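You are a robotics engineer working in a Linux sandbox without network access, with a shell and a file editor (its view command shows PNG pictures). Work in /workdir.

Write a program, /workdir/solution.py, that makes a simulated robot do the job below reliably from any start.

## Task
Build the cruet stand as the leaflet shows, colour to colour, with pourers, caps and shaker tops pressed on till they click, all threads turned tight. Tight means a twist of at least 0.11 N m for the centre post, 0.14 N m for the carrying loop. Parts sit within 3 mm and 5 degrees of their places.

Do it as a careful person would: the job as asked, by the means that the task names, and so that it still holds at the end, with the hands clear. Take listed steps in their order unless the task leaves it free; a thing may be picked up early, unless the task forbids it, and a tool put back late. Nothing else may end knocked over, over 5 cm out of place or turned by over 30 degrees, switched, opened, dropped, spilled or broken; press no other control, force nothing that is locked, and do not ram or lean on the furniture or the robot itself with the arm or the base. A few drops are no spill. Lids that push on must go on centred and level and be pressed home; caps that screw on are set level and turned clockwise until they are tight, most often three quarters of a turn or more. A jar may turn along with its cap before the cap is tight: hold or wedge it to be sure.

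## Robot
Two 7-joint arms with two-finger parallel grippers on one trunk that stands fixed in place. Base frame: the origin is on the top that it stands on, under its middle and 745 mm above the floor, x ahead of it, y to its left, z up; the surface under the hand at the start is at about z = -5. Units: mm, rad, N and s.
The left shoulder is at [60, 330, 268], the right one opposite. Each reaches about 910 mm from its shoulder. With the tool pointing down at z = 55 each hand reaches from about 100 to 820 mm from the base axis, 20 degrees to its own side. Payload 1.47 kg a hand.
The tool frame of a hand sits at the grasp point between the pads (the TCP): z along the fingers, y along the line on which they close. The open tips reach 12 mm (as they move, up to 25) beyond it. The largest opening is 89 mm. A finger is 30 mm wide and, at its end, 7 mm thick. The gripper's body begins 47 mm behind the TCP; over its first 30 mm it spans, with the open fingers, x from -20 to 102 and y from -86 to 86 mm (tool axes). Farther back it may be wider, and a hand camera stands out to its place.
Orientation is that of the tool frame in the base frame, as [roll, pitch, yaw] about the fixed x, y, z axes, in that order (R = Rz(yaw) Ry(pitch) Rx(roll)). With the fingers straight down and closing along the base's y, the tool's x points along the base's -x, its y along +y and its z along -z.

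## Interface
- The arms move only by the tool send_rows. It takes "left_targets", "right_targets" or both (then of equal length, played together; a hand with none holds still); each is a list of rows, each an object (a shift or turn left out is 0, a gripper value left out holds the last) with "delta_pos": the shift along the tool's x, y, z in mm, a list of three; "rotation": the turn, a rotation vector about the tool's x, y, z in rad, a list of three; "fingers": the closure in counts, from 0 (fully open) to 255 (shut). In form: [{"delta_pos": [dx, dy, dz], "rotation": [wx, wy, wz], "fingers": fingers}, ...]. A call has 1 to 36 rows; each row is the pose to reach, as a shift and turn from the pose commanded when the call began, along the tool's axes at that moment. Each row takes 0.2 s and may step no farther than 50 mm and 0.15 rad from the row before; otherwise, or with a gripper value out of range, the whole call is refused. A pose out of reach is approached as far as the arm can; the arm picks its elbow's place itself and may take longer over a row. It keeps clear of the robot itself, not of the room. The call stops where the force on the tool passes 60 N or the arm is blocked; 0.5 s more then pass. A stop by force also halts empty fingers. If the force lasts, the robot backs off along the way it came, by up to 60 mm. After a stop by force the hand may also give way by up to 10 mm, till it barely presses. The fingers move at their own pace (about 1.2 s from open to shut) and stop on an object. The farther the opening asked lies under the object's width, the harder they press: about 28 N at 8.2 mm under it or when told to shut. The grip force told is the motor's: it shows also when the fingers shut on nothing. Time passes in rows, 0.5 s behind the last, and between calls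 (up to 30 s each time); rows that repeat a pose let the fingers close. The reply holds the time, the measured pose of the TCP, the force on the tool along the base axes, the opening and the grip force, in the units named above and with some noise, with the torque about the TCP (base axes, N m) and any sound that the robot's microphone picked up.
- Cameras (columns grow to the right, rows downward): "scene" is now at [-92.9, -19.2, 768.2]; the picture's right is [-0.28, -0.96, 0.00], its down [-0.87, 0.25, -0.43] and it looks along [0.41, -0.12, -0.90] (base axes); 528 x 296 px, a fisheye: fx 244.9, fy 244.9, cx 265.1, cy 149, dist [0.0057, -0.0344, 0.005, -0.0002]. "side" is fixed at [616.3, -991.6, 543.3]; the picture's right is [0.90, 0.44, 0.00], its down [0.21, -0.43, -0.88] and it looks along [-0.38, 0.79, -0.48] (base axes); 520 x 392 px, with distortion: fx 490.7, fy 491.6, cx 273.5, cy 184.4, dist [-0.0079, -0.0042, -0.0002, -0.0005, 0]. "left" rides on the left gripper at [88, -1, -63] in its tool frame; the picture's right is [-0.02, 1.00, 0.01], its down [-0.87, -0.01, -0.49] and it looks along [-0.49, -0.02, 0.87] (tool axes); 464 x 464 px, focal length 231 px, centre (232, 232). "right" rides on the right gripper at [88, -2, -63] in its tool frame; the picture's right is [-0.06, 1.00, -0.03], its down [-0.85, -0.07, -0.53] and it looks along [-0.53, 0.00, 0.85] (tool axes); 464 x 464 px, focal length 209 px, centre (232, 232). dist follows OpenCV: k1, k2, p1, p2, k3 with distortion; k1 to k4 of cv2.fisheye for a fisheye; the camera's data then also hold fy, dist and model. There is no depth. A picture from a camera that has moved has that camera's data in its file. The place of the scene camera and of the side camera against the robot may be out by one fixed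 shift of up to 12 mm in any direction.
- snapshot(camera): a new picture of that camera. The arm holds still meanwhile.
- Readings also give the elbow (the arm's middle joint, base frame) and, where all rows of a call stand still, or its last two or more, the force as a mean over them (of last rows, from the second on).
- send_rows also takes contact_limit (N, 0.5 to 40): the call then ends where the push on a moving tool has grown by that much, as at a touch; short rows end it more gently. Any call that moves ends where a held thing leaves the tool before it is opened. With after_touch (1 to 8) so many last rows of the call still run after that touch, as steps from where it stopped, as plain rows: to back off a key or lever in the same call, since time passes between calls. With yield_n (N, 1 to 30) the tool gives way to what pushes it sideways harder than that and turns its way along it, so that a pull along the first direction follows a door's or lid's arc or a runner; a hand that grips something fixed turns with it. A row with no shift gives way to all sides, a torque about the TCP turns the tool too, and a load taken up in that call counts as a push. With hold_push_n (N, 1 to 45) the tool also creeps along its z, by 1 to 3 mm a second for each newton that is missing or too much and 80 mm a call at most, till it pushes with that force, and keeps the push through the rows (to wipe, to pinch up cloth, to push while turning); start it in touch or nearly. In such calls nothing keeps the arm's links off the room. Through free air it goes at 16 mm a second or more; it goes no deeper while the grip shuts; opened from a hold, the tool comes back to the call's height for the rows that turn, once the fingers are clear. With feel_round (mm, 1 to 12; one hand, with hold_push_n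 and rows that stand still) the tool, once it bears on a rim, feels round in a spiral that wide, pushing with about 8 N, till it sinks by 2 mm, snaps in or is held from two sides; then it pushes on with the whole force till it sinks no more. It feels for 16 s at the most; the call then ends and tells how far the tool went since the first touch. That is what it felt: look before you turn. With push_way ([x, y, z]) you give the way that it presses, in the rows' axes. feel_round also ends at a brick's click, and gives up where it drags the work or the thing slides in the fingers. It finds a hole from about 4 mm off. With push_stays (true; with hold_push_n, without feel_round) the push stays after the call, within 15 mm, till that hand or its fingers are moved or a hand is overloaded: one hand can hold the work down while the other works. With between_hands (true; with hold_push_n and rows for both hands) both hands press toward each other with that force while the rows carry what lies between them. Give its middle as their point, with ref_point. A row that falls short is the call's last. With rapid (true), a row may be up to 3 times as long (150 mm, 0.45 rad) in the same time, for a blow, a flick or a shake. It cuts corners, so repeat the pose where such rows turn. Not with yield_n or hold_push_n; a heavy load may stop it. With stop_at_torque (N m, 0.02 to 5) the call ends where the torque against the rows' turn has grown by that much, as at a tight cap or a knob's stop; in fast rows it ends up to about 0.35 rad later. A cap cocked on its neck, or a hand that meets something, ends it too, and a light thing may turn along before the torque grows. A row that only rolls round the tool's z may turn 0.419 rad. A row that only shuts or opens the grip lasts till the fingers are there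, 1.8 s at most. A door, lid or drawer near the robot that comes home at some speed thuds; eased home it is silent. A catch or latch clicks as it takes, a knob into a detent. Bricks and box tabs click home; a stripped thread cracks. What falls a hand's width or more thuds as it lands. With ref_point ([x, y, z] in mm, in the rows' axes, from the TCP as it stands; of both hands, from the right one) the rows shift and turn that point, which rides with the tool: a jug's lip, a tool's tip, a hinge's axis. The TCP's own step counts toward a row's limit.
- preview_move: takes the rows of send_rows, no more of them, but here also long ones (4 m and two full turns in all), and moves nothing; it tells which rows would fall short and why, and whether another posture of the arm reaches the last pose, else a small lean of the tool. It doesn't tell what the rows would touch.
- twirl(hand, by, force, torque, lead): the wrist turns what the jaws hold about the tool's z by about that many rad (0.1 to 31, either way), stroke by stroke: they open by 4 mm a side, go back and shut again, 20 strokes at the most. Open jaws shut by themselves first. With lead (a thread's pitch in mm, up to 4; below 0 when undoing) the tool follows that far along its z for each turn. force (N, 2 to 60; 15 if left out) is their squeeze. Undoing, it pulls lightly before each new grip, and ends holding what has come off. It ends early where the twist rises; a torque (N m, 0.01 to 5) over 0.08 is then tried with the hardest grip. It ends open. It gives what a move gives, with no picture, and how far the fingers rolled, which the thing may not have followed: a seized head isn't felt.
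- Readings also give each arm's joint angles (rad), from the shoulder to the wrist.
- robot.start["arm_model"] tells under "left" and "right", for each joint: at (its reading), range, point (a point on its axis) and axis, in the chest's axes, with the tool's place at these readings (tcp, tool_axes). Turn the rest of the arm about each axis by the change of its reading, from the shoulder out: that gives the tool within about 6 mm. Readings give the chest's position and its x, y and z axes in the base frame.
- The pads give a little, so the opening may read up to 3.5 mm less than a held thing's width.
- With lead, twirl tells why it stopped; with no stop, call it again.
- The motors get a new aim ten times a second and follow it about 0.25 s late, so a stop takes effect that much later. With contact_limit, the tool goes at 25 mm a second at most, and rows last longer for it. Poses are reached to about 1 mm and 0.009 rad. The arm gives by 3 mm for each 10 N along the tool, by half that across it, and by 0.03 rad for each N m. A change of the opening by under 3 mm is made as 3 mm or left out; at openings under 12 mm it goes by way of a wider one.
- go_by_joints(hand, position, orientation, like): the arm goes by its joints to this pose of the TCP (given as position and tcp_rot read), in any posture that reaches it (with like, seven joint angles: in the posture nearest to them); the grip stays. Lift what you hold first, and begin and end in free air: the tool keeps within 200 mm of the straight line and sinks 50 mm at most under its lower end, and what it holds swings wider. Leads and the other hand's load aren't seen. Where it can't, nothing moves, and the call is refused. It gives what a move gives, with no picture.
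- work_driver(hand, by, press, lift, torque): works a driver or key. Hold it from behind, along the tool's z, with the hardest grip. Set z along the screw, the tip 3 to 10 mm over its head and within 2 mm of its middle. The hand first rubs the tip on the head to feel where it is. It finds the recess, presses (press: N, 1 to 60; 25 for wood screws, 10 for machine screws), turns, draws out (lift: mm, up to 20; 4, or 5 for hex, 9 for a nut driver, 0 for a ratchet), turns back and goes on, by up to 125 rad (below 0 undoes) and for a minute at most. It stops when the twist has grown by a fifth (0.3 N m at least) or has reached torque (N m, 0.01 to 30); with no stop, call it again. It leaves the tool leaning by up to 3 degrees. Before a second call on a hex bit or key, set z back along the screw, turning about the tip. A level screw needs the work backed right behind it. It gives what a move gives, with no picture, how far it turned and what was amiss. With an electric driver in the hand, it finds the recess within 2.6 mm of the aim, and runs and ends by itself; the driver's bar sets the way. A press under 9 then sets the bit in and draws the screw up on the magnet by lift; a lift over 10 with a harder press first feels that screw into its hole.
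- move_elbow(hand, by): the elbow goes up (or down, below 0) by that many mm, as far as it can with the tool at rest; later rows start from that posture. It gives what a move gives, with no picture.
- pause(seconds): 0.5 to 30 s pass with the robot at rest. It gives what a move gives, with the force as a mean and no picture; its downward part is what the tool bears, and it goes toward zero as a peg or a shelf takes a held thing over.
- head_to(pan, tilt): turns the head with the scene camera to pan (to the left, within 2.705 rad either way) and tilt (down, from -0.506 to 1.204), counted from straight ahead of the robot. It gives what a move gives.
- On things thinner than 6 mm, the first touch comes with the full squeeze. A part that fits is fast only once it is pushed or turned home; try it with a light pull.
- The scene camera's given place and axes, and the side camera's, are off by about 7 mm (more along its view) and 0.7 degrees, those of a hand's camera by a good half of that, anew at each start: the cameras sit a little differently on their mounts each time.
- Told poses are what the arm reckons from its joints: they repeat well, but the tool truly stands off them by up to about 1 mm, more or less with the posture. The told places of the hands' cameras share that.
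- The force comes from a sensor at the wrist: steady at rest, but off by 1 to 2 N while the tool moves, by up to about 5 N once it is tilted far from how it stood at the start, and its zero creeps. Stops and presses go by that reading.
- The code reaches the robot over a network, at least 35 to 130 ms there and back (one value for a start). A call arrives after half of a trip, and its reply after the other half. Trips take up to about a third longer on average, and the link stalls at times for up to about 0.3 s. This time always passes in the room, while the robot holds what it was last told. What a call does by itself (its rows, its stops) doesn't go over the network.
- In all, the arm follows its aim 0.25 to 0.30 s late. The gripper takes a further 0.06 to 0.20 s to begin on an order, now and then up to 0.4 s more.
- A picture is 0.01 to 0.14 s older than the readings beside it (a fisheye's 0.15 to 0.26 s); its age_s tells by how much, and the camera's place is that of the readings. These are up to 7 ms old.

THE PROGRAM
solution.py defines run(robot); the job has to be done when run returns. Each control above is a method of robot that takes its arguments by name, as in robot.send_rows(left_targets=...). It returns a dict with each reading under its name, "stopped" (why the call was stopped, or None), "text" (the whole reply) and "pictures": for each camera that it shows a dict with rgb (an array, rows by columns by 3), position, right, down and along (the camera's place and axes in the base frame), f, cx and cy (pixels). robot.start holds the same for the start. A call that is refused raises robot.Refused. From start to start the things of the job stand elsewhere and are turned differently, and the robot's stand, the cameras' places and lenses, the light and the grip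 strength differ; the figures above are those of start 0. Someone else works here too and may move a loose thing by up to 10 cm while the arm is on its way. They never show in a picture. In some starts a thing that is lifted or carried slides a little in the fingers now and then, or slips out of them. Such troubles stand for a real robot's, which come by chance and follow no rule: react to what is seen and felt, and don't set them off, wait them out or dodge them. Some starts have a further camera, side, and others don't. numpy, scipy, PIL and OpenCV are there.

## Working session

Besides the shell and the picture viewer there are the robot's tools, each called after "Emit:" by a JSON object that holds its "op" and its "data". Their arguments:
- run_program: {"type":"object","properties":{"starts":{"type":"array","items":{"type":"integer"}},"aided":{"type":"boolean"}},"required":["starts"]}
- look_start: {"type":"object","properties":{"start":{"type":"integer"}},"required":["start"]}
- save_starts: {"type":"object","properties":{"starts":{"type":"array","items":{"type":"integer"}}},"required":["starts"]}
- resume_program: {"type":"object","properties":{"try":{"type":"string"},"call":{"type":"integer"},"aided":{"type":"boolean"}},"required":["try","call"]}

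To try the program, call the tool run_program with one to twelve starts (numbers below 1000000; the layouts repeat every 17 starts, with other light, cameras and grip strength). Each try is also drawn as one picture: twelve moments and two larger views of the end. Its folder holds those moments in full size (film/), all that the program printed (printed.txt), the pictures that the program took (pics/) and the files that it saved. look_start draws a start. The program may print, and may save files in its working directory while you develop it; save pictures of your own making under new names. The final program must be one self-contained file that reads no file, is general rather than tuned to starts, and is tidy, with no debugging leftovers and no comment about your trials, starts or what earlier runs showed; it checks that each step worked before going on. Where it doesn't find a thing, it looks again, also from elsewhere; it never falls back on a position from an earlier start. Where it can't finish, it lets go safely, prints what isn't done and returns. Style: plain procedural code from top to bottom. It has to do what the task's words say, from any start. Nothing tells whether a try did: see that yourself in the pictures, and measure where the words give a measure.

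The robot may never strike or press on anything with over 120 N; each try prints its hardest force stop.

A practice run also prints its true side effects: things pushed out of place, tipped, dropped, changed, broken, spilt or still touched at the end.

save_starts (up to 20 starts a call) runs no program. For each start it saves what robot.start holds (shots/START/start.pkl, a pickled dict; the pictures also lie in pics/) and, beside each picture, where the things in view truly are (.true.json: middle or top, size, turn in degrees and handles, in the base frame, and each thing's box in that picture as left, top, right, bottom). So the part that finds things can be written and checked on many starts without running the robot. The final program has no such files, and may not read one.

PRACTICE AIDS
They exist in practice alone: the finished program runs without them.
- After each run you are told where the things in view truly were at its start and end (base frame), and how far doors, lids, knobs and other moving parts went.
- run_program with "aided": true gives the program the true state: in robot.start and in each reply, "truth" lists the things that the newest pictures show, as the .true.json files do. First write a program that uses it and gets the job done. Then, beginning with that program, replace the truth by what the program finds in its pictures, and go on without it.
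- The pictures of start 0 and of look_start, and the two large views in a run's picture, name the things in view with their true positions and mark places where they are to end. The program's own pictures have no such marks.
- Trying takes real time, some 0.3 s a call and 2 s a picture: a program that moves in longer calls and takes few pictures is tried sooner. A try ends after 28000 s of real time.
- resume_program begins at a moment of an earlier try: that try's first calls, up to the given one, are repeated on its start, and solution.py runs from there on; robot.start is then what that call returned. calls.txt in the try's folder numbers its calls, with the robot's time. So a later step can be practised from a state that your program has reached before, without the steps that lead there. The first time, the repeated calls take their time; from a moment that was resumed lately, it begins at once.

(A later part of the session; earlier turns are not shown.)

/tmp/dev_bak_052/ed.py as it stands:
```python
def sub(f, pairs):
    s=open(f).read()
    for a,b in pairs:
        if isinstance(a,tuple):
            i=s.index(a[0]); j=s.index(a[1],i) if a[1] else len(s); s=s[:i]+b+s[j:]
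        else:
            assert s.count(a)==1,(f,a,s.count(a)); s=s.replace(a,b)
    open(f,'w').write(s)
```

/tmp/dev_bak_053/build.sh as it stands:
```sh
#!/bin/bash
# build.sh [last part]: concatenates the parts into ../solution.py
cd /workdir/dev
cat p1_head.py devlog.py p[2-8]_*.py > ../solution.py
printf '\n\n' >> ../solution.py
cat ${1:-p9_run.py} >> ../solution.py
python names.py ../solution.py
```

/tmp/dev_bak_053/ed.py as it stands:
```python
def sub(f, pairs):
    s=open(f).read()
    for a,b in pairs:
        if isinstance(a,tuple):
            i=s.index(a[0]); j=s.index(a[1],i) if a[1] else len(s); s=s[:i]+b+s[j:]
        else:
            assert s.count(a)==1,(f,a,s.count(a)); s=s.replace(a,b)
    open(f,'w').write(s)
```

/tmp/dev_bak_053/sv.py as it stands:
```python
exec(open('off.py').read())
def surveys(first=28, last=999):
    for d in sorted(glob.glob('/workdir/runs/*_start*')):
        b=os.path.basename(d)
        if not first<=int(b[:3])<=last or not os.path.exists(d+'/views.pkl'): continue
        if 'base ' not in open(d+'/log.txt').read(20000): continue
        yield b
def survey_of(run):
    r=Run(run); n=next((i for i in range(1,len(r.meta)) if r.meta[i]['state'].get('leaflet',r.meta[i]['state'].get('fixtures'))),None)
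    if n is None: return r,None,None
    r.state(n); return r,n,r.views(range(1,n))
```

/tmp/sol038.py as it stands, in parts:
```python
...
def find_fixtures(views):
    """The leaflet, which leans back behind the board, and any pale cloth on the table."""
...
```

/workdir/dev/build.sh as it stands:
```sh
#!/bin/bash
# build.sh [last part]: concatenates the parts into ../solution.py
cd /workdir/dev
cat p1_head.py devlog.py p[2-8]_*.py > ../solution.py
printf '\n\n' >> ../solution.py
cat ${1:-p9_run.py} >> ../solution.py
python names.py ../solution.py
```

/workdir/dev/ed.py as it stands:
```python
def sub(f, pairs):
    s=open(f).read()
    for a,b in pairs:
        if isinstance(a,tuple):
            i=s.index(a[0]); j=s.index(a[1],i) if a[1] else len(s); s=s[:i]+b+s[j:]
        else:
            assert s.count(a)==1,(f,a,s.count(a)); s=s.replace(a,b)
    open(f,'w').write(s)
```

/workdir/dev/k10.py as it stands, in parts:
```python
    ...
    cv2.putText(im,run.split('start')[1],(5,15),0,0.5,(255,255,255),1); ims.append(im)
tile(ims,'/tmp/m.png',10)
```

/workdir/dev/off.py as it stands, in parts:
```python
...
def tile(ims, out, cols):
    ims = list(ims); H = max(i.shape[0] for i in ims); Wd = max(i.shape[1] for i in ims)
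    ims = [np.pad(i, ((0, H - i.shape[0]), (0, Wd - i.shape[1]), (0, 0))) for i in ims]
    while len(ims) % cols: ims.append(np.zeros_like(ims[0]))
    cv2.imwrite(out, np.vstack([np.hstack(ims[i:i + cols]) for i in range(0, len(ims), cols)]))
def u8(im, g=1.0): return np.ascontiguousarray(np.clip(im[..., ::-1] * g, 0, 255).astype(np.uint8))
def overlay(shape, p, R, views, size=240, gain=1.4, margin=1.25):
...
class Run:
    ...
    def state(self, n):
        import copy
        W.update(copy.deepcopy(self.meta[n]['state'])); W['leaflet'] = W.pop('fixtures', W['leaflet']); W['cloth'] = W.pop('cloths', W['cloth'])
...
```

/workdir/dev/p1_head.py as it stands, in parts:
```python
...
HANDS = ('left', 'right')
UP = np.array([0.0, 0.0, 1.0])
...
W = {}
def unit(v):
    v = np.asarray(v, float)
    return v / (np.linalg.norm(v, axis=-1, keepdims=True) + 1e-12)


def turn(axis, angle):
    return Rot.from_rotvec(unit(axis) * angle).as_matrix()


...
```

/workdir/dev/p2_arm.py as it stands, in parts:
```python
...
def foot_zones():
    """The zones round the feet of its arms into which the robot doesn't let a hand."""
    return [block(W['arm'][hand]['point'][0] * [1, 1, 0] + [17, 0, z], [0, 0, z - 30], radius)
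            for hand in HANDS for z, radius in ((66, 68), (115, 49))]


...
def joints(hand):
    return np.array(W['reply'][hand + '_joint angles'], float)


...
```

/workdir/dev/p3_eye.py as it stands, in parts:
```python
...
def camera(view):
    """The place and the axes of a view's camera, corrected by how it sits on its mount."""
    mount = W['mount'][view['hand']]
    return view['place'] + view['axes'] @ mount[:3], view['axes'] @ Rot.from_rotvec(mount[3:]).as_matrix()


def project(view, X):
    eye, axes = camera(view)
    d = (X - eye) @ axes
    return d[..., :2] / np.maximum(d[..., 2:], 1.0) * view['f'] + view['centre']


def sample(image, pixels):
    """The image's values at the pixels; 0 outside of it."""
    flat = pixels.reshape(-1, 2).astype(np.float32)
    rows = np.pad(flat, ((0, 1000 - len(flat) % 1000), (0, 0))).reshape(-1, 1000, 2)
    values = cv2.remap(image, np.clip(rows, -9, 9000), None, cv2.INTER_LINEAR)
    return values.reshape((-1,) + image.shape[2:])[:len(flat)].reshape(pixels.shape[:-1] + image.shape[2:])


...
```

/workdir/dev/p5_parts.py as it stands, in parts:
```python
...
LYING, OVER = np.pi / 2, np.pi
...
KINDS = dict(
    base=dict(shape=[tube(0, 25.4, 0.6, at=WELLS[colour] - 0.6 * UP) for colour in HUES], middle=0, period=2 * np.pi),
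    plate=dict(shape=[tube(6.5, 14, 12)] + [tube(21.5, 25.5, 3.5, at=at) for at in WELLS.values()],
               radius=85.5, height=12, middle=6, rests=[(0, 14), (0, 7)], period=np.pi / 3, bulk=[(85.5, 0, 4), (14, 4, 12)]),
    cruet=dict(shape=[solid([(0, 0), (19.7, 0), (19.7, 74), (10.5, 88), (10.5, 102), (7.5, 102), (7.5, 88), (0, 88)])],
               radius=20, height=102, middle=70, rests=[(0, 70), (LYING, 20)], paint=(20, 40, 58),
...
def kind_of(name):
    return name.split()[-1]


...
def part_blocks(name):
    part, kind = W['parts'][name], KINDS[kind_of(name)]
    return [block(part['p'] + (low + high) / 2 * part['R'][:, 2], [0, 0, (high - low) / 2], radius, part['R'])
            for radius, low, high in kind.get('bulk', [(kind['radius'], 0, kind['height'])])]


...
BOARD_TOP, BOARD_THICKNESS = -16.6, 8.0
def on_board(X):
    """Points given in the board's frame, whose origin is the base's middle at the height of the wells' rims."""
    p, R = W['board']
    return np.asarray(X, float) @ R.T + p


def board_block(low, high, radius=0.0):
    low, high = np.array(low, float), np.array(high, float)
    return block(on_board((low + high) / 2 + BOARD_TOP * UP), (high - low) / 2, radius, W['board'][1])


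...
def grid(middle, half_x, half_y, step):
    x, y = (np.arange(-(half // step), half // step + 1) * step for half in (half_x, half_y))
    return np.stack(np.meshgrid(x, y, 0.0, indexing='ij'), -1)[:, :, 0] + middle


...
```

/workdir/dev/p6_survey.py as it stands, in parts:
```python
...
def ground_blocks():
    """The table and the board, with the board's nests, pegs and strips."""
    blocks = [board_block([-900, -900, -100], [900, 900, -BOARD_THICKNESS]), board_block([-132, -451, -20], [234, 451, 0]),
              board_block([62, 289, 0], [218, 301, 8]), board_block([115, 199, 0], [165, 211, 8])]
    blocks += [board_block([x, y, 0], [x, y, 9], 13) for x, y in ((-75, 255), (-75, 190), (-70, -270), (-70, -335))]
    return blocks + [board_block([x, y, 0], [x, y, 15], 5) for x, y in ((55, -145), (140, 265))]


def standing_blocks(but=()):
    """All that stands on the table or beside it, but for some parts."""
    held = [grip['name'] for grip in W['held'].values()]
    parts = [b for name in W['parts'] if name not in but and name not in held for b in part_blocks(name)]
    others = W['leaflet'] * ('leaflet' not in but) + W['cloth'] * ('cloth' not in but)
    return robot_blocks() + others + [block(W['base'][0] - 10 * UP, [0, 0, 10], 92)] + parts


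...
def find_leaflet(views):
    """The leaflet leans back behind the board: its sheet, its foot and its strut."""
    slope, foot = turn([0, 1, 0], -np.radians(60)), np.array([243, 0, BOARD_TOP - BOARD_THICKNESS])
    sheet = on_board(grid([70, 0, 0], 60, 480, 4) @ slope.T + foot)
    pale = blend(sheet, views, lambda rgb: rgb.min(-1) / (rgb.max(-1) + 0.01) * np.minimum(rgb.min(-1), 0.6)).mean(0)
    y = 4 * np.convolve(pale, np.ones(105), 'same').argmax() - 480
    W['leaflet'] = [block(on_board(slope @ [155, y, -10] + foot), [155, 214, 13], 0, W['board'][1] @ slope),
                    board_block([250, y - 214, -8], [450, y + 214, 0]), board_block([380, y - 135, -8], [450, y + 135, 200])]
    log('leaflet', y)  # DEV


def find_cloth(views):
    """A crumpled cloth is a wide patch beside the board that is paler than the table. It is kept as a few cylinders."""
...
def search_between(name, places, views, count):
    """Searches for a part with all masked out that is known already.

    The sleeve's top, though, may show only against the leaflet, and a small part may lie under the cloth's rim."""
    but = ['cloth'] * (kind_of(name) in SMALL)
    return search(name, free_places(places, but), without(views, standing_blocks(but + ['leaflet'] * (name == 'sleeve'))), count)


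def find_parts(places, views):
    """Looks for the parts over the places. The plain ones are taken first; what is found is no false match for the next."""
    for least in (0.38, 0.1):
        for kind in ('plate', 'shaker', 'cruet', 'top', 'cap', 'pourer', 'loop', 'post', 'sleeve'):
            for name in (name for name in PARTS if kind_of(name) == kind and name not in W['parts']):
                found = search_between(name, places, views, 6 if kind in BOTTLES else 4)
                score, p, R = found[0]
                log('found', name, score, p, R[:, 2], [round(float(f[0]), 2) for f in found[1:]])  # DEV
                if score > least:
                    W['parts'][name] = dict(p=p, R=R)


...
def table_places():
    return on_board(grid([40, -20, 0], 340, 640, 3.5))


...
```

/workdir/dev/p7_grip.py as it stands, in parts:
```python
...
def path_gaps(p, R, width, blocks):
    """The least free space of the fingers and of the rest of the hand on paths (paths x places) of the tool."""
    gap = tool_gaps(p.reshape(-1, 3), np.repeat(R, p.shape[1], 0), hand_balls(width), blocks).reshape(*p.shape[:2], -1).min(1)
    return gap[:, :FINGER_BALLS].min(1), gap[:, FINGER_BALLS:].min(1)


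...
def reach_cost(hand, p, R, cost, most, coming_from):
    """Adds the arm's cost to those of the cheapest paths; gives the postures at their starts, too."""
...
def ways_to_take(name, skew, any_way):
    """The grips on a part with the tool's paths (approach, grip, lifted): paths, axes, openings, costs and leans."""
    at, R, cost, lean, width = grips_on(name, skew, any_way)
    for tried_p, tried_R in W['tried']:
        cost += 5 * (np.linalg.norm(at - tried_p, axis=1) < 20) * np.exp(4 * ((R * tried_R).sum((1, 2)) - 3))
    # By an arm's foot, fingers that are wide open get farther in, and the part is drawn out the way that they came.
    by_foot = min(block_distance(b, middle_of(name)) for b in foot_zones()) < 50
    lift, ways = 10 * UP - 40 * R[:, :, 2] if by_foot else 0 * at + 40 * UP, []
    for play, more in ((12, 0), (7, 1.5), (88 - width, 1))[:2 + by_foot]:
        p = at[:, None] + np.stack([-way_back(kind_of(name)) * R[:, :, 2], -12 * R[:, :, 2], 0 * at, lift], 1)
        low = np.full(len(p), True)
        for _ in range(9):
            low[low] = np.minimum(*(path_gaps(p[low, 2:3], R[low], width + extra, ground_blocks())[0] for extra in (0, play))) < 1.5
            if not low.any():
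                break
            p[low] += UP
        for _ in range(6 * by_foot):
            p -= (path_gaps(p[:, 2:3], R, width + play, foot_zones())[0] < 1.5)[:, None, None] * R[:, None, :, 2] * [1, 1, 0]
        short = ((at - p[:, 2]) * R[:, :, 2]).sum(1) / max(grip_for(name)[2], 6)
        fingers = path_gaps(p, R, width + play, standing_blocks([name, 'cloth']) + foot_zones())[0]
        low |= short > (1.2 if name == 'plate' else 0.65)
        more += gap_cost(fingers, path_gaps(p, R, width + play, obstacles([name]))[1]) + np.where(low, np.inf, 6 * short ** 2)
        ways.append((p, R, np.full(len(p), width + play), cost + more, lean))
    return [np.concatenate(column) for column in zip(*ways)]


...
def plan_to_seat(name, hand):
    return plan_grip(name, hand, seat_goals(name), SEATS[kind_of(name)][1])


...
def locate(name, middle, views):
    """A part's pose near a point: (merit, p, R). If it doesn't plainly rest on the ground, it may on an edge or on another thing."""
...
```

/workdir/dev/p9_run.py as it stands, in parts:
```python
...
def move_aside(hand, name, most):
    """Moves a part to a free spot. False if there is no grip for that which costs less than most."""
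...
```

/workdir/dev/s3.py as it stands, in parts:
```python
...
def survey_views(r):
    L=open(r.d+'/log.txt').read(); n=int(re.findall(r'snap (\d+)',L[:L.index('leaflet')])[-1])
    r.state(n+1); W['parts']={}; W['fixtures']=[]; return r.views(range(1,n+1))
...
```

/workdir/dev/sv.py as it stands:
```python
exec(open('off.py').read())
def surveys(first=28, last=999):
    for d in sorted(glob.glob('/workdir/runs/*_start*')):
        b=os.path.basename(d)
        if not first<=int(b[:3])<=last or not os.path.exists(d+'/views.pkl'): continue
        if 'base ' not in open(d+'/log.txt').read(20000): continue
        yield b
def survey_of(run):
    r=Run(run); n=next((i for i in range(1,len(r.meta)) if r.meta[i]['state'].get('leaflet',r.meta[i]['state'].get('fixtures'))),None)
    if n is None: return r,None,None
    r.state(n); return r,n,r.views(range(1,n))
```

```bash
cd /workdir/dev; cat > /tmp/a.py <<'E'
exec(open('sv.py').read())
def log(*a): pass
done=set(); ims=[]
for run in list(surveys(30))[::-1]:
    s=int(run.split('start')[1])
    if s%17 in done: continue
    r,n,views=survey_of(run)
    if not n: continue
    done.add(s%17)
    X=on_board(grid([250,0,BOARD_TOP-8],35,330,0.5)); tot=0; wt=1e-9
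    for v in views:
        px=project(v,X); w=sample(v['clear'],px)*(300/np.linalg.norm(X-camera(v)[0],axis=2))**8; tot=tot+w[...,None]*sample(v['rgb'],px); wt=wt+w
    im=u8(255*(tot/wt[...,None]/255)**0.7); im[78,::8]=(0,0,255); im[49,::8]=(255,0,0)
    im=np.ascontiguousarray(cv2.resize(im[::-1,::-1],None,fx=0.6,fy=1)); cv2.putText(im,str(s%17),(5,20),0,0.6,(0,0,255),2); ims.append(im)
tile(ims,'/tmp/m.png',2)
E
python - < /tmp/a.py
```

```text
Traceback (most recent call last):
  File "<stdin>", line 13, in <module>
TypeError: 'float' object is not subscriptable
```

View /tmp/m.png

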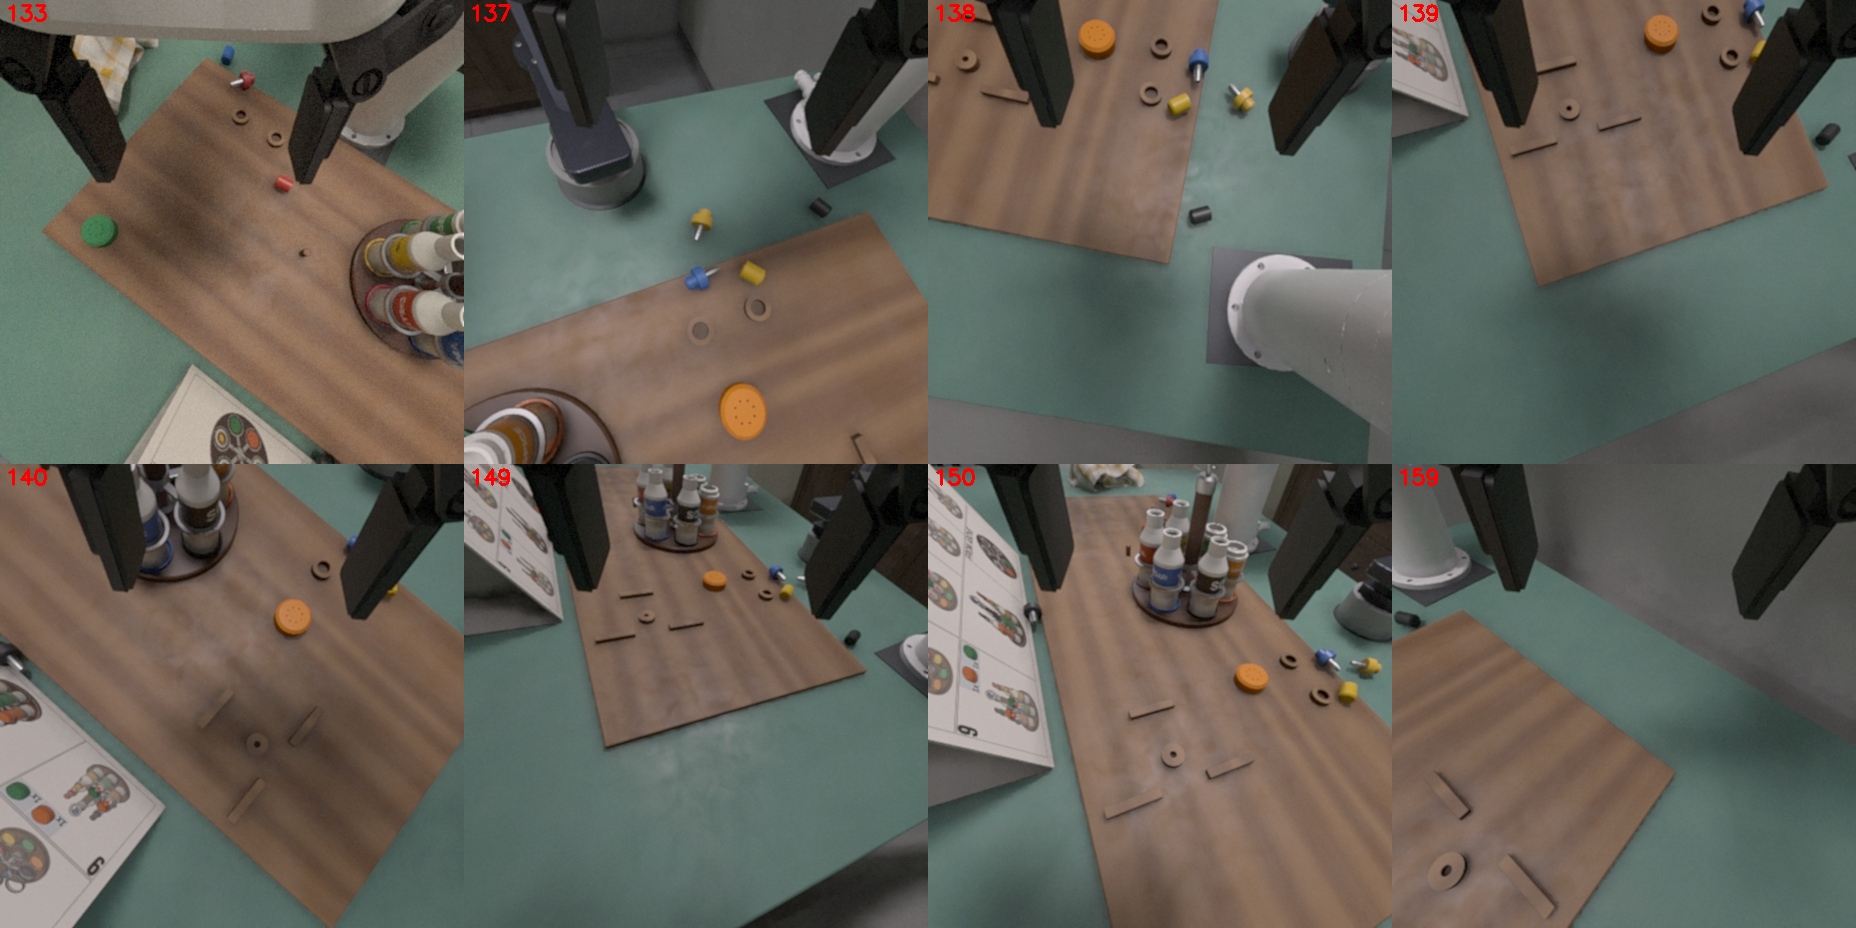

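```bash
cd /workdir/dev; sed -i 's/if not n: continue/if not n or n<10: continue/' /tmp/a.py; python - < /tmp/a.py && echo ok
```

```text
ok
```

View /tmp/m.png

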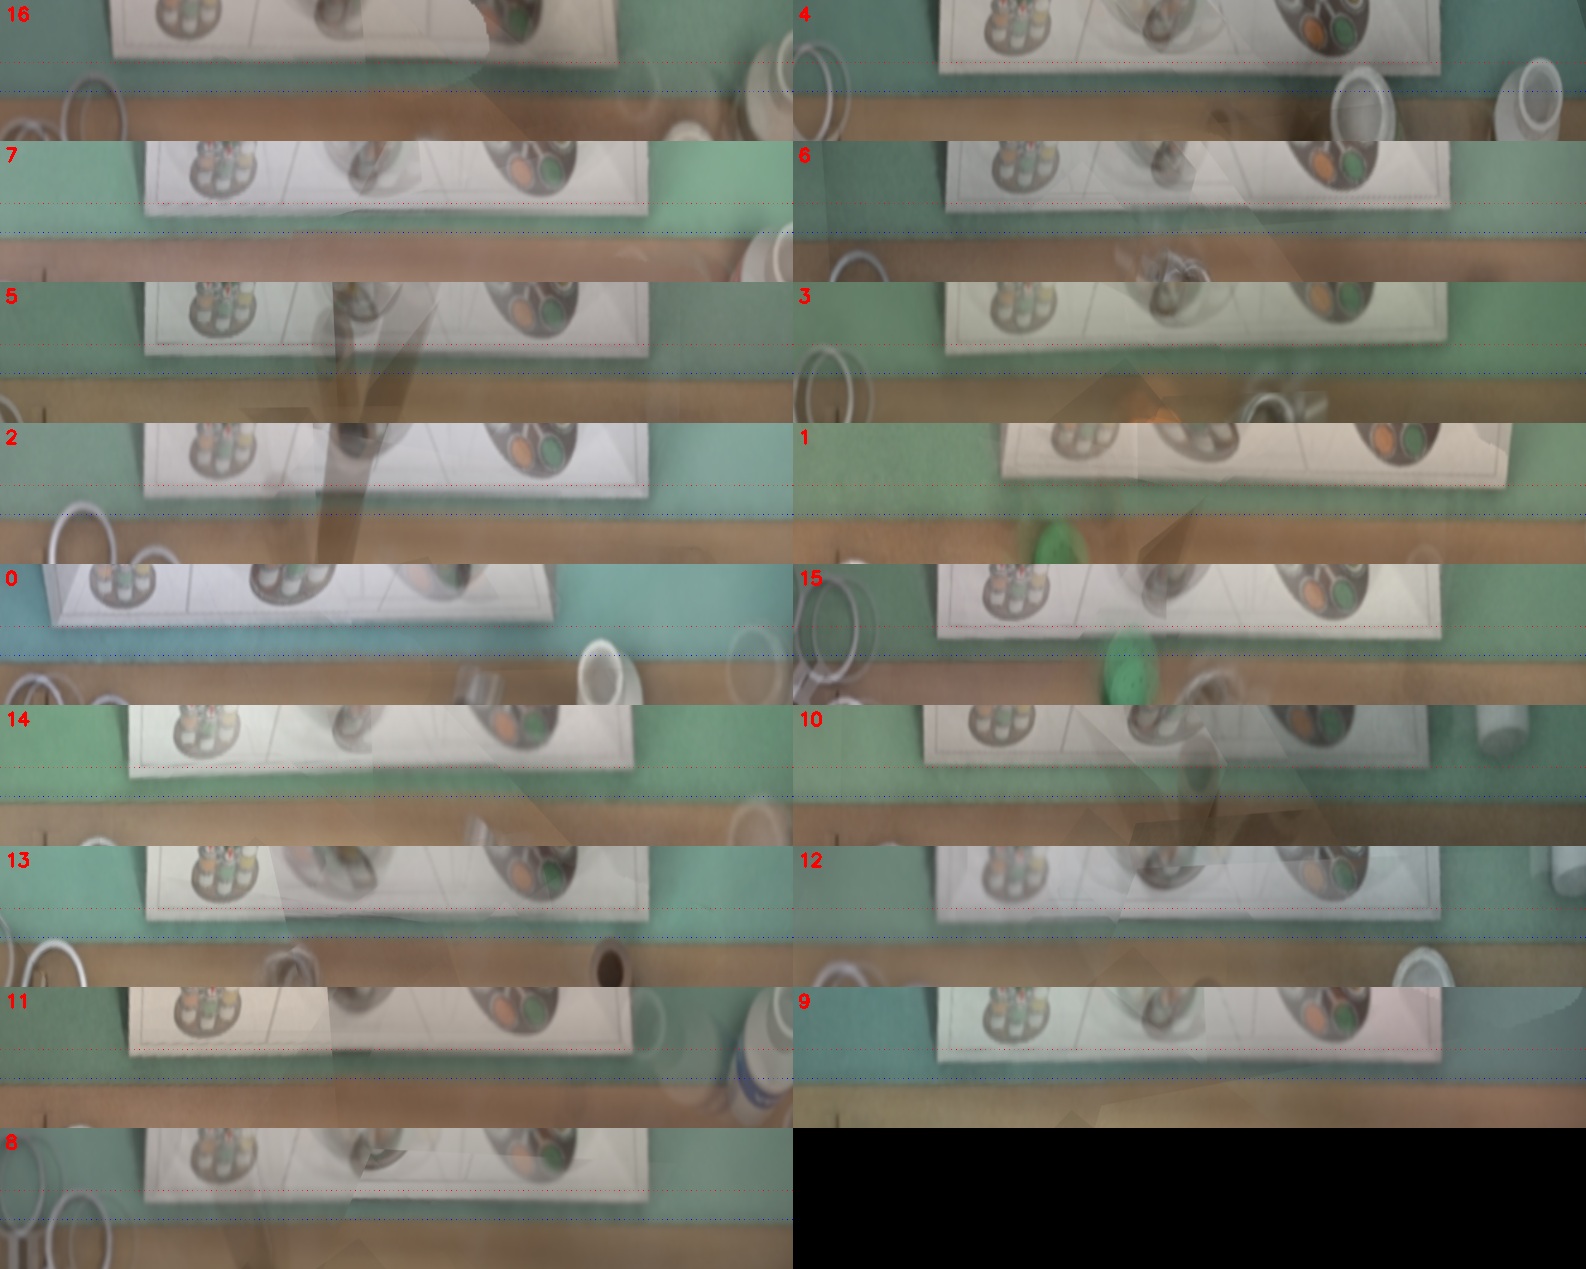

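```bash
cd /workdir/dev; cat > /tmp/e.py <<'E'
from ed import sub
sub('p6_survey.py',[('np.array([243, 0, BOARD_TOP','np.array([250, 0, BOARD_TOP'),('board_block([250, y - 214, -8]','board_block([256, y - 214, -8]')])
E
python - < /tmp/e.py; cat > /tmp/a.py <<'E'
exec(open('sv.py').read())
r,n,views=survey_of('055_start288'); find_leaflet(views[:20]); L=W['leaflet']
name='black pourer'
for ns in ((125,126,127),range(133,141),range(143,151)):
    r.state(ns[-1]); W['leaflet']=L; W['unseen']=[]; W['parts'].pop(name,None); views=r.views(ns)
    places=grid(np.array([472,-94,0.]),150,150,3) if len(ns)==3 else table_places()
    found=search_between(name,places,views,6)[:3]
    for sc,p,R in found: print(round(sc,2),(p+15*R[:,2]-W['board'][0])@W['board'][1],R[:,2])
    if len(ns)==3: best=found[0]; v3=views
sc,p,R=locate(name,best[1]+15*best[2][:,2],v3); print('locate',sc,(p+15*R[:,2]-W['board'][0])@W['board'][1],R[:,2])
W['tried']=[]
def take(name,plan): print('TAKE',plan['note']); return False
def log(*a): pass
W['parts'][name]=dict(p=p,R=R); print(plan_to_seat(name,'right')['cost'],move_aside('right',name,np.inf))
for name,x,h in (('black pourer',243,-7),('black pourer',246,-10),('black cap',244,-11),('black cap',248,-15)):
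  for yaw in (90,-90,60,-120):
    R=W['board'][1]@turn(UP,np.radians(yaw))@turn([0,1,0],LYING); W['parts'].pop('black pourer',None)
    W['parts'][name]=dict(p=on_board([x,130,h])-KINDS[kind_of(name)]['middle']*R[:,2],R=R); print(name,x,yaw,plan_to_seat(name,'right')['cost'],move_aside('right',name,np.inf))
E
python - < /tmp/a.py
```

```text
leaflet 24
0.32 [245.64   4.05 -11.5 ] [0.02 0.85 0.53]
0.28 [245.52   5.24 -11.4 ] [ 0.22  0.86 -0.47]
0.27 [244.34  -0.91 -12.3 ] [0.14 0.99 0.  ]
0.31 [-231.56  177.24   -9.61] [0. 0. 1.]
0.25 [  59.68 -519.43  -11.48] [0.12 0.84 0.53]
0.24 [  52.81 -496.12  -11.38] [ 0.84  0.29 -0.47]
0.37 [-254.12 -127.31  -12.29] [ 0.95 -0.32  0.  ]
0.33 [-251.69 -128.62  -11.49] [ 0.8  -0.27  0.53]
0.33 [-250.62 -127.31  -11.39] [-0.87  0.15 -0.47]
locate 0.4056653031552806 [244.54   1.98  -8.79] [0.16 0.98 0.15]
inf False
TAKE ('left', -35, 1.6, 1.6, 9.1, 11.4)
black pourer 243 90 inf True
TAKE ('left', -35, -1.6, 1.6, 9.1, 11.3)
black pourer 243 -90 inf True
black pourer 243 60 inf False
TAKE ('left', -35, -1.2, 1.8, 9.6, 12.3)
black pourer 243 -120 inf True
TAKE ('left', -29, 1.6, 4.9, 12.6, 15.1)
black pourer 246 90 inf True
TAKE ('left', -29, -1.6, 4.9, 12.6, 15.1)
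black pourer 246 -90 inf True
black pourer 246 60 inf False
TAKE ('left', -45, -1.2, 7.3, 14.2, 15.3)
black pourer 246 -120 inf True
TAKE ('left', -35, 1.6, 2.5, 10.1, 13.1)
black cap 244 90 inf True
TAKE ('left', -35, -1.6, 2.5, 10.1, 13.1)
black cap 244 -90 inf True
black cap 244 60 inf False
TAKE ('left', -45, -1.2, 5.8, 12.8, 13.8)
black cap 244 -120 inf True
black cap 248 90 inf False
black cap 248 -90 inf False
black cap 248 60 inf False
black cap 248 -120 inf False
```

```bash
cd /workdir/dev; cat > /tmp/e.py <<'E'
from ed import sub
sub('p7_grip.py',[('''        for _ in range(6 * by_foot):
            p -= (path_gaps(p[:, 2:3], R, width + play, foot_zones())[0] < 1.5)[:, None, None] * R[:, None, :, 2] * [1, 1, 0]
''','''        for _ in range(6 * (by_foot or any_way)):
            hemmed = path_gaps(p[:, 2:3], R, width + play, foot_zones() + W['leaflet'])[0] < 1.5
            p[hemmed] -= unit(R[hemmed, None, :, 2] * [1, 1, 0]) if skew else R[hemmed, None, :, 2] * [1, 1, 0]
''')])
E
python - < /tmp/e.py; time python - < /tmp/a.py | tail -n +11
```

```text
locate 0.4056653031552806 [244.54   1.98  -8.79] [0.16 0.98 0.15]
inf False
TAKE ('left', -60, 1.6, 3.3, 9.5, 10.3)
black pourer 243 90 inf True
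TAKE ('left', -60, -1.6, 3.3, 9.5, 10.3)
black pourer 243 -90 inf True
black pourer 243 60 inf False
TAKE ('right', -45, -1.2, 2.5, 10.5, 11.8)
black pourer 243 -120 inf True
TAKE ('left', -45, 1.6, 3.6, 10.8, 12.0)
black pourer 246 90 inf True
TAKE ('left', -45, -1.6, 3.6, 10.8, 11.8)
black pourer 246 -90 inf True
black pourer 246 60 inf False
TAKE ('left', -35, -1.2, 3.5, 11.3, 14.0)
black pourer 246 -120 inf True
TAKE ('left', -45, 1.6, 3.3, 10.4, 12.0)
black cap 244 90 inf True
TAKE ('left', -45, -1.6, 3.3, 10.4, 12.0)
black cap 244 -90 inf True
black cap 244 60 inf False
TAKE ('left', -35, -1.2, 3.8, 11.7, 14.4)
black cap 244 -120 inf True
black cap 248 90 inf False
black cap 248 -90 inf False
black cap 248 60 inf False
black cap 248 -120 inf False
real	9m35.752s
user	9m29.054s
sys	0m0.216s
```

```bash
cd /workdir/dev; cat > /tmp/a.py <<'E'
exec(open('sv.py').read())
r,n,views=survey_of('055_start288'); find_leaflet(views[:20]); L=W['leaflet']
name='black pourer'
r.state(127); W['leaflet']=L; W['unseen']=[]; W['tried']=[]
R=W['board'][1]@turn(UP,np.radians(81))@turn([0,1,0],np.radians(81))
W['parts'][name]=dict(p=on_board([244.5,2,-8.8])-15*R[:,2],R=R)
for skew in np.array([4,-4,3,-3,-5,5])*np.pi/8:
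    t=time.time(); p,R,w,cost,lean=ways_to_take(name,skew,True); ok=np.isfinite(cost)
    print(skew,ok.sum(),len(ok),time.time()-t)
    for k in np.flatnonzero((abs(R[:,2,1])<0.15)&(w==w[0])):
        f=lambda bl: np.round(np.ravel(path_gaps(p[k:k+1],R[k:k+1],w[k],bl)))
        if abs(skew-np.pi/2)<0.1: print('  ',lean[k],R[k,:,2],round(cost[k],1),'leaf',f(L),'parts',f([b for n in W['mounted'] for b in part_blocks(n)]),'ground',f(ground_blocks()))
    for h in HANDS: print('  ',h,reach_cost(h,p,R,cost,48,joints(h))[1].min())
E
python - < /tmp/a.py
```

```text
leaflet 24
1.5707963267948966 0 148 0.2744178771972656
   0 [ 0.  0. -1.] inf leaf [-10. -33.] parts [40. 40.] ground [-9. 25.]
   -20 [ 0.85 -0.22 -0.48] inf leaf [ 2. 34.] parts [ 40. -42.] ground [-0. 11.]
   -29 [ 0.76 -0.2  -0.62] inf leaf [ 1. 34.] parts [ 40. -24.] ground [-1. 25.]
   -35 [ 0.7  -0.18 -0.69] inf leaf [-1. 33.] parts [ 40. -13.] ground [-1. 28.]
   -45 [ 0.57 -0.15 -0.81] inf leaf [-3. 30.] parts [40. 29.] ground [-1. 31.]
   -60 [ 0.35 -0.09 -0.93] inf leaf [-4.  3.] parts [40. 40.] ground [ 3. 38.]
   -75 [ 0.1  -0.03 -0.99] inf leaf [ -4. -31.] parts [40. 40.] ground [ 3. 38.]
   60 [ 0.35 -0.09 -0.93] inf leaf [-4. 26.] parts [40. 13.] ground [ 3. 38.]
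   75 [ 0.1  -0.03 -0.99] inf leaf [-4. 20.] parts [40. 38.] ground [ 3. 38.]
   90 [-0.15  0.04 -0.99] inf leaf [-13. -14.] parts [40. 40.] ground [ 5. 38.]
   -100 [-0.31  0.08 -0.95] inf leaf [-11. -26.] parts [40. 40.] ground [ 5. 38.]
   100 [-0.31  0.08 -0.95] inf leaf [-11. -22.] parts [40. 40.] ground [ 5. 38.]
   -113 [-0.51  0.14 -0.85] inf leaf [-11. -44.] parts [40. 40.] ground [ 7. 24.]
   -125 [-0.67  0.18 -0.72] inf leaf [-16. -68.] parts [40. 40.] ground [ 7. -2.]
   125 [-0.67  0.18 -0.72] inf leaf [-16. -68.] parts [40. 40.] ground [ 7. 37.]
   -135 [-0.78  0.21 -0.59] inf leaf [-17. -76.] parts [40. 40.] ground [  7. -25.]
   left inf
   right inf
-1.5707963267948966 0 148 0.2776627540588379
   left inf
   right inf
1.1780972450961724 0 148 0.2950766086578369
   left inf
   right inf
-1.1780972450961724 0 148 0.29733777046203613
   left inf
   right inf
-1.9634954084936207 0 148 0.29562902450561523
   left inf
   right inf
1.9634954084936207 0 148 0.2791438102722168
   left inf
   right inf
```

```bash
cd /workdir/dev; cat > /tmp/e.py <<'E'
from ed import sub
sub('p7_grip.py',[(('        for _ in range(6 * (by_foot or any_way)):','        short = '),'''        for _ in range(6 * (by_foot or skew != 0)):
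            hemmed = path_gaps(p[:, 2:3], R, width + play, foot_zones() + W['leaflet'])[0] < 1.5
            p[hemmed] -= R[hemmed, None, :, 2] * [1, 1, 0] * (1 if by_foot else 1.7)
'''),
('''        fingers = path_gaps(p, R, width + play, standing_blocks([name, 'cloth']) + foot_zones())[0]
''','''        # The fingers go in by touch, so they may brush the cloth, and at need the leaflet.
        fingers = path_gaps(p, R, width + play, standing_blocks([name, 'cloth'] + ['leaflet'] * (abs(float(skew)) > 1)) + foot_zones())[0]
''')])
E
python - < /tmp/e.py; cat >> /tmp/a.py <<'E'
def take(name,plan): print('TAKE',plan['note']); return False
def log(*a): pass
print(move_aside('right',name,np.inf))
E
time python - < /tmp/a.py | grep -v leaf; ./build.sh
```

```text
1.5707963267948966 8 148 0.30616307258605957
   left 2.8092752391272366
   right 4.004569451044113
-1.5707963267948966 6 148 0.30448436737060547
   left 7.913188293842605
   right 8.461618805579896
1.1780972450961724 4 148 0.3142049312591553
   left 6.180164048334674
   right 6.898986111958995
-1.1780972450961724 4 148 0.32000088691711426
   left 7.812782802023938
   right 9.39399220635566
-1.9634954084936207 4 148 0.3135218620300293
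   left 8.72115093178181
   right 8.594014243671229
1.9634954084936207 10 148 0.31399965286254883
   left 4.529616705514458
   right 5.377172542721944
TAKE ('right', -45, 1.6, 1.2, 8.0, 9.6)
True
unused: ['_copy']
real	0m10.504s
user	0m10.342s
sys	0m0.172s
```

```bash
cd /workdir/dev; cat s3.py
```

```text
from off import *
import off,re
# replays the survey's search offline and compares with the later measured / true places
def survey_views(r):
    L=open(r.d+'/log.txt').read(); n=int(re.findall(r'snap (\d+)',L[:L.index('leaflet')])[-1])
    r.state(n+1); W['parts']={}; W['fixtures']=[]; return r.views(range(1,n+1))
def known(r):
    K={}
    for m in re.finditer(r'measured ([a-z ]+) ([\d.-]+) ([\d.-]+) ([\d.-]+) \[(.*?)\] \[(.*?)\]',open(r.d+'/log.txt').read()):
        if float(m[3])>0.3 and m[1] not in K: K[m[1]]=np.array(m[5].split(),float)+KINDS[kind_of(m[1])]['height']/2*np.array(m[6].split(),float)
    T=truth(r.s%17) if os.path.exists('/workdir/shots/%d'%(r.s%17)) else {}
    T.update({t['name']:t for m in r.meta[1:20] for t in (m.get('truth') or [])})
    for name in PARTS:
        t=T.get(TN.get(name,name.replace(' cap',' spout cap')))
        if t: K[name]=np.array(t['centre'])
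    return K
if __name__=='__main__':
    for d in sys.argv[1:]:
        r=Run(d); views=survey_views(r); out=[]; off.log=lambda *a: out.append(a); t=time.time()
        find_fixtures(views); find_parts(table_places(),views[2:]); K=known(r); s=''
        for a in {a[1]:a for a in out if a[0]=='found'}.values():
            if 1:
                name=a[1]; e=np.linalg.norm((a[3]+KINDS[kind_of(name)]['height']/2*a[4]-K[name])[:2]) if name in K else -1
                if e>8 or a[2]<0.3 or a[2]<1.3*max(a[5]+[0]): s+=' | %s %.2f (%.2f) e%.0f'%(name,a[2],max(a[5]+[0]),e)
        print(r.s,'%.0fs'%(time.time()-t),[a[1] for a in out if a[0]=='leaflet'],s,flush=True)
```

```bash
cd /workdir/dev; cat > /tmp/e.py <<'E'
from ed import sub
sub('s3.py',[("L[:L.index('leaflet')]","L[:L.index('] found ')]"),("W['fixtures']=[];","W['leaflet']=[]; W['cloth']=[];"),("find_fixtures(views);","find_leaflet(views); find_cloth(views);")])
E
python - < /tmp/e.py; export OMP_NUM_THREADS=1; (timeout 560 python s3.py 055_start{203,220,237,254,271,288,208,225} 038_start{141,142} > /tmp/o1 2>&1 &) ; timeout 560 python s3.py 049_start{146,150,151,153,154,155,156,158,159,160} 038_start{144,145,147,148} > /tmp/o2 2>&1; cat /tmp/o1 /tmp/o2
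```

```text
203 49s [np.int64(20)]  | plate 0.56 (0.46) e1 | orange top 0.60 (0.57) e-1 | green top 0.71 (0.62) e-1 | black cap 0.57 (0.35) e24 | blue cap 0.60 (0.39) e11 | blue pourer 0.45 (0.39) e2
220 37s [np.int64(24)]  | orange top 0.65 (0.60) e-1 | green top 0.73 (0.61) e-1
237 39s [np.int64(24)]  | orange top 0.76 (0.65) e-1 | green top 0.71 (0.63) e-1 | black pourer 0.30 (0.26) e-1
254 39s [np.int64(24)]  | orange top 0.76 (0.70) e-1 | green top 0.58 (0.54) e-1 | black cap 0.70 (0.31) e9 | blue cap 0.57 (0.35) e29 | black pourer 0.32 (0.27) e-1 | blue pourer 0.48 (0.39) e1
271 40s [np.int64(24)]  | orange top 0.78 (0.70) e-1 | green top 0.67 (0.58) e-1 | black pourer 0.35 (0.34) e-1
288 38s [np.int64(24)]  | orange top 0.50 (0.49) e-1 | green top 0.73 (0.64) e-1 | blue cap 0.58 (0.35) e12 | blue pourer 0.46 (0.39) e2
208 40s [np.int64(0)]  | plate 0.60 (0.51) e1 | orange top 0.61 (0.56) e-1 | green top 0.75 (0.66) e-1 | blue cap 0.63 (0.49) e1 | black pourer 0.42 (0.33) e0
225 49s [np.int64(0)]  | plate 0.65 (0.60) e1 | yellow cruet 0.28 (0.18) e2 | orange top 0.70 (0.66) e-1 | green top 0.64 (0.58) e-1
141 34s [np.int64(0)]  | plate 0.69 (0.68) e0 | orange top 0.59 (0.50) e2 | green top 0.71 (0.63) e0 | black cap 0.68 (0.53) e1 | red pourer 0.49 (0.47) e0 | loop 0.62 (0.50) e2
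142 37s [np.int64(-8)]  | green shaker 0.55 (0.47) e1 | orange top 0.77 (0.65) e1 | green top 0.70 (0.63) e1 | yellow pourer 0.41 (0.32) e0 | loop 0.55 (0.44) e2
146 58s [np.int64(8)]  | yellow cruet 0.36 (0.24) e9 | orange top 0.67 (0.63) e2 | green top 0.63 (0.56) e1 | black cap 0.39 (0.34) e7 | yellow pourer 0.47 (0.38) e1 | red pourer 0.36 (0.33) e1 | loop 0.44 (0.34) e1
150 40s [np.int64(12)]  | orange top 0.62 (0.55) e3 | green top 0.71 (0.65) e1 | black pourer 0.26 (0.26) e363 | yellow pourer 0.37 (0.29) e1 | blue pourer 0.44 (0.41) e2 | loop 0.58 (0.45) e3
151 37s [np.int64(0)]  | plate 0.64 (0.52) e1 | green top 0.66 (0.59) e1 | red pourer 0.41 (0.33) e2
153 35s [np.int64(76)]  | plate 0.58 (0.45) e1 | orange top 0.68 (0.64) e3 | green top 0.73 (0.62) e0 | black cap 0.73 (0.58) e1 | red cap 0.61 (0.48) e2 | red pourer 0.48 (0.40) e1 | loop 0.61 (0.47) e1
154 35s [np.int64(-52)]  | orange top 0.76 (0.67) e0 | green top 0.59 (0.49) e1 | yellow cap 0.57 (0.32) e22 | red cap 0.62 (0.49) e1 | yellow pourer 0.43 (0.36) e1 | red pourer 0.43 (0.34) e1
155 34s [np.int64(4)]  | orange top 0.53 (0.50) e5 | green top 0.61 (0.52) e1 | black pourer 0.41 (0.33) e1 | blue pourer 0.50 (0.39) e1
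156 33s [np.int64(-4)]  | plate 0.64 (0.51) e1 | orange top 0.69 (0.61) e1 | green top 0.70 (0.62) e1 | yellow pourer 0.47 (0.42) e1 | loop 0.56 (0.48) e3
158 33s [np.int64(0)]  | plate 0.68 (0.60) e1 | orange top 0.72 (0.64) e2 | green top 0.72 (0.63) e1 | red pourer 0.49 (0.43) e1 | loop 0.58 (0.47) e2
159 34s [np.int64(-8)]  | orange shaker 0.52 (0.46) e1 | orange top 0.74 (0.63) e1 | green top 0.72 (0.66) e1 | yellow pourer 0.42 (0.35) e1 | loop 0.54 (0.42) e1
160 34s [np.int64(0)]  | orange top 0.74 (0.66) e1 | green top 0.60 (0.58) e1 | black pourer 0.48 (0.38) e1 | loop 0.57 (0.48) e2
144 37s [np.int64(0)]  | orange top 0.62 (0.51) e2 | green top 0.56 (0.55) e3 | black pourer 0.38 (0.31) e2 | loop 0.51 (0.46) e4
145 49s [np.int64(0)]  | black cruet 0.28 (0.12) e1 | orange top 0.65 (0.64) e3 | green top 0.76 (0.68) e0 | black pourer 0.38 (0.33) e383 | yellow pourer 0.24 (0.23) e10 | red pourer 0.48 (0.39) e1
147 36s [np.int64(12)]  | orange top 0.65 (0.61) e1 | green top 0.68 (0.59) e2 | black cap 0.40 (0.39) e6 | blue cap 0.60 (0.52) e1 | yellow pourer 0.40 (0.32) e3 | loop 0.54 (0.43) e1
```

```bash
cd /workdir/dev; grep -a "found black pourer\|found yellow pourer\|measured black pourer" ../runs/038_start145/log.txt | cut -c1-140; cat > /tmp/a.py <<'E'
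from s3 import *
r=Run('038_start145'); views=survey_views(r); off.log=lambda *a: print(*a) if a[0]!='found' or 'pourer' in a[1] else None
find_leaflet(views); find_cloth(views); find_parts(table_places(),views[2:])
part=W['parts']['black pourer']; print((part['p']-W['board'][0])@W['board'][1])
vs=[v for v in views if sample(v['clear'],project(v,part['p'][None]))[0]>0.5]
tile(overlay(KINDS['pourer']['shape'],part['p'],part['R'],vs[:6],200,margin=2.5),'/tmp/m.png',6)
E
python - < /tmp/a.py
```

```text
[56.6 142] found black pourer 0.38 [ 400.85 -308.83   10.49] [-0.5   0.68  0.53] [0.33, 0.33, 0.31]
[56.6 154] found yellow pourer 0.38 [266.53 198.81  17.67] [0.98 0.22 0.  ] [0.26, 0.25, 0.15]
[800.7 1106] measured black pourer 0.0 0.01 0.0 [ 395.42 -293.18   25.11] [-0.78  0.4  -0.49] [-9.55 11.46 -0.65] [97, 98]
[827.9 1136] measured black pourer 0.0 0.01 0.0 [ 285.71 -703.5     1.44] [0.84 0.08 0.54] [-5.14  5.44 -1.11] [107, 108, 109]
[834.9 1154] measured black pourer 0.0 -0.01 0.0 [ 244.23 -644.61    7.98] [-0.61  0.77  0.18] [-11.92  11.73  -0.07] [110, 111, 112]
[844.6 1176] measured black pourer 0.0 0.03 0.0 [ 236.53 -630.4     2.36] [ 0.45 -0.7   0.55] [10.08 13.35 -0.04] [113, 114, 115]
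[875.4 1205] measured black pourer 0.0 0.53 0.0 [  20.53 -582.29    9.85] [ 0.06  1.   -0.06] [ 0.83  0.16 -0.8 ] [124, 125]
[902.6 1230] measured black pourer 0.0 0.56 0.0 [470.2  -20.31  17.15] [-0.03 -1.    0.02] [ 0.23 -0.58  0.07] [127, 128]
leaflet 0
cloth [ -14. -566.   57.] [   6. -558.   57.] [ -46. -570.   47.] [ -82. -566.   36.] [  54. -594.   17.]
found black pourer 0.3821867667347801 [ 400.85 -308.83   10.49] [-0.5   0.68  0.53] [0.33, 0.33, 0.31]
found yellow pourer 0.23981140384621916 [276.48 203.53   5.37] [0. 0. 1.] [0.23, 0.23, 0.2]
found blue pourer 0.4358524299422421 [116.33 -77.21   9.67] [ 0.45 -0.89  0.  ] [0.28, 0.25, 0.19]
found red pourer 0.4790792703614475 [ 178.37 -372.12   17.67] [-0.19 -0.98  0.  ] [0.39, 0.32, 0.24]
found yellow pourer 0.23981140384621916 [276.48 203.53   5.37] [0. 0. 1.] [0.23, 0.23, 0.22]
[ 126.17 -153.45  -11.48]
```

View /tmp/m.png

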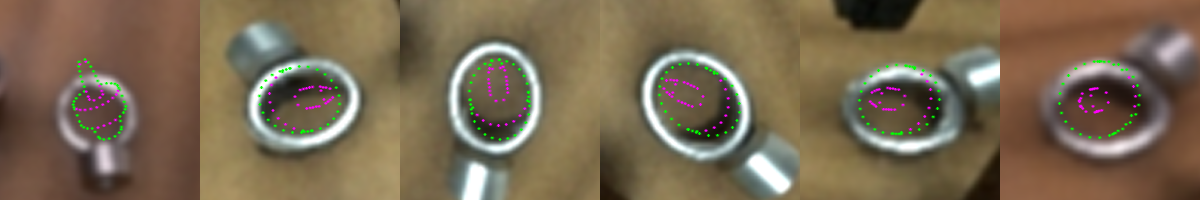

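```bash
cd /workdir/dev; sed -i "s/'top', 'cap', 'pourer', 'loop', 'post', 'sleeve'/'top', 'cap', 'loop', 'pourer', 'post', 'sleeve'/" p6_survey.py; sed -i 's/if e>8 or a\[2\]<0.3 or a\[2\]<1.3\*max(a\[5\]+\[0\]):/if e>8 or a[2]<0.3 or name=="loop":/' s3.py; export OMP_NUM_THREADS=1; (timeout 560 python s3.py 055_start{203,208} 038_start{140,141,142,143,149} 031_start{100,102,105,107,113,119,124} > /tmp/o1 2>&1 &) ; timeout 560 python s3.py 049_start{146,150,151,153,154,155,156,158,159,160} 038_start{144,145,147,148} > /tmp/o2 2>&1; cat /tmp/o1 /tmp/o2; ./build.sh
```

```text
203 49s [np.int64(20)]  | black cap 0.57 (0.35) e24 | blue cap 0.60 (0.39) e11 | loop 0.52 (0.27) e1
208 41s [np.int64(0)]  | loop 0.52 (0.29) e1
140 33s [np.int64(0)]  | loop 0.48 (0.27) e2
141 34s [np.int64(0)]  | loop 0.62 (0.45) e2
142 35s [np.int64(-8)]  | loop 0.55 (0.44) e2
143 35s [np.int64(4)]  | loop 0.59 (0.44) e3
149 43s [np.int64(4)]  | loop 0.51 (0.30) e2
100 34s [np.int64(-4)]  | loop 0.56 (0.31) e1
102 35s [np.int64(76)]  | loop 0.64 (0.50) e1
105 28s [np.int64(-8)]  | loop 0.50 (0.40) e2
107 31s [np.int64(4)]  | loop 0.61 (0.47) e2 | blue pourer 0.25 (0.23) e8
113 31s [np.int64(12)]  | loop 0.54 (0.45) e2
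119 33s [np.int64(72)]  | yellow cap 0.64 (0.41) e78 | loop 0.65 (0.52) e2
124 33s [np.int64(0)]  | loop 0.59 (0.47) e2
146 60s [np.int64(8)]  | yellow cruet 0.36 (0.24) e9 | loop 0.44 (0.31) e1
150 39s [np.int64(12)]  | loop 0.58 (0.45) e3 | black pourer 0.26 (0.26) e363
151 37s [np.int64(0)]  | loop 0.55 (0.33) e1
153 36s [np.int64(76)]  | loop 0.61 (0.47) e1
154 34s [np.int64(-52)]  | yellow cap 0.57 (0.32) e22 | loop 0.64 (0.49) e1
155 34s [np.int64(4)]  | loop 0.58 (0.40) e2
156 34s [np.int64(-4)]  | loop 0.56 (0.48) e3
158 34s [np.int64(0)]  | loop 0.58 (0.47) e2
159 33s [np.int64(-8)]  | loop 0.54 (0.34) e1
160 31s [np.int64(0)]  | loop 0.57 (0.47) e2
144 34s [np.int64(0)]  | loop 0.51 (0.46) e4
145 47s [np.int64(0)]  | black cruet 0.28 (0.12) e1 | loop 0.59 (0.47) e2 | yellow pourer 0.24 (0.23) e10
147 34s [np.int64(12)]  | loop 0.54 (0.43) e1
unused: ['_copy']
```

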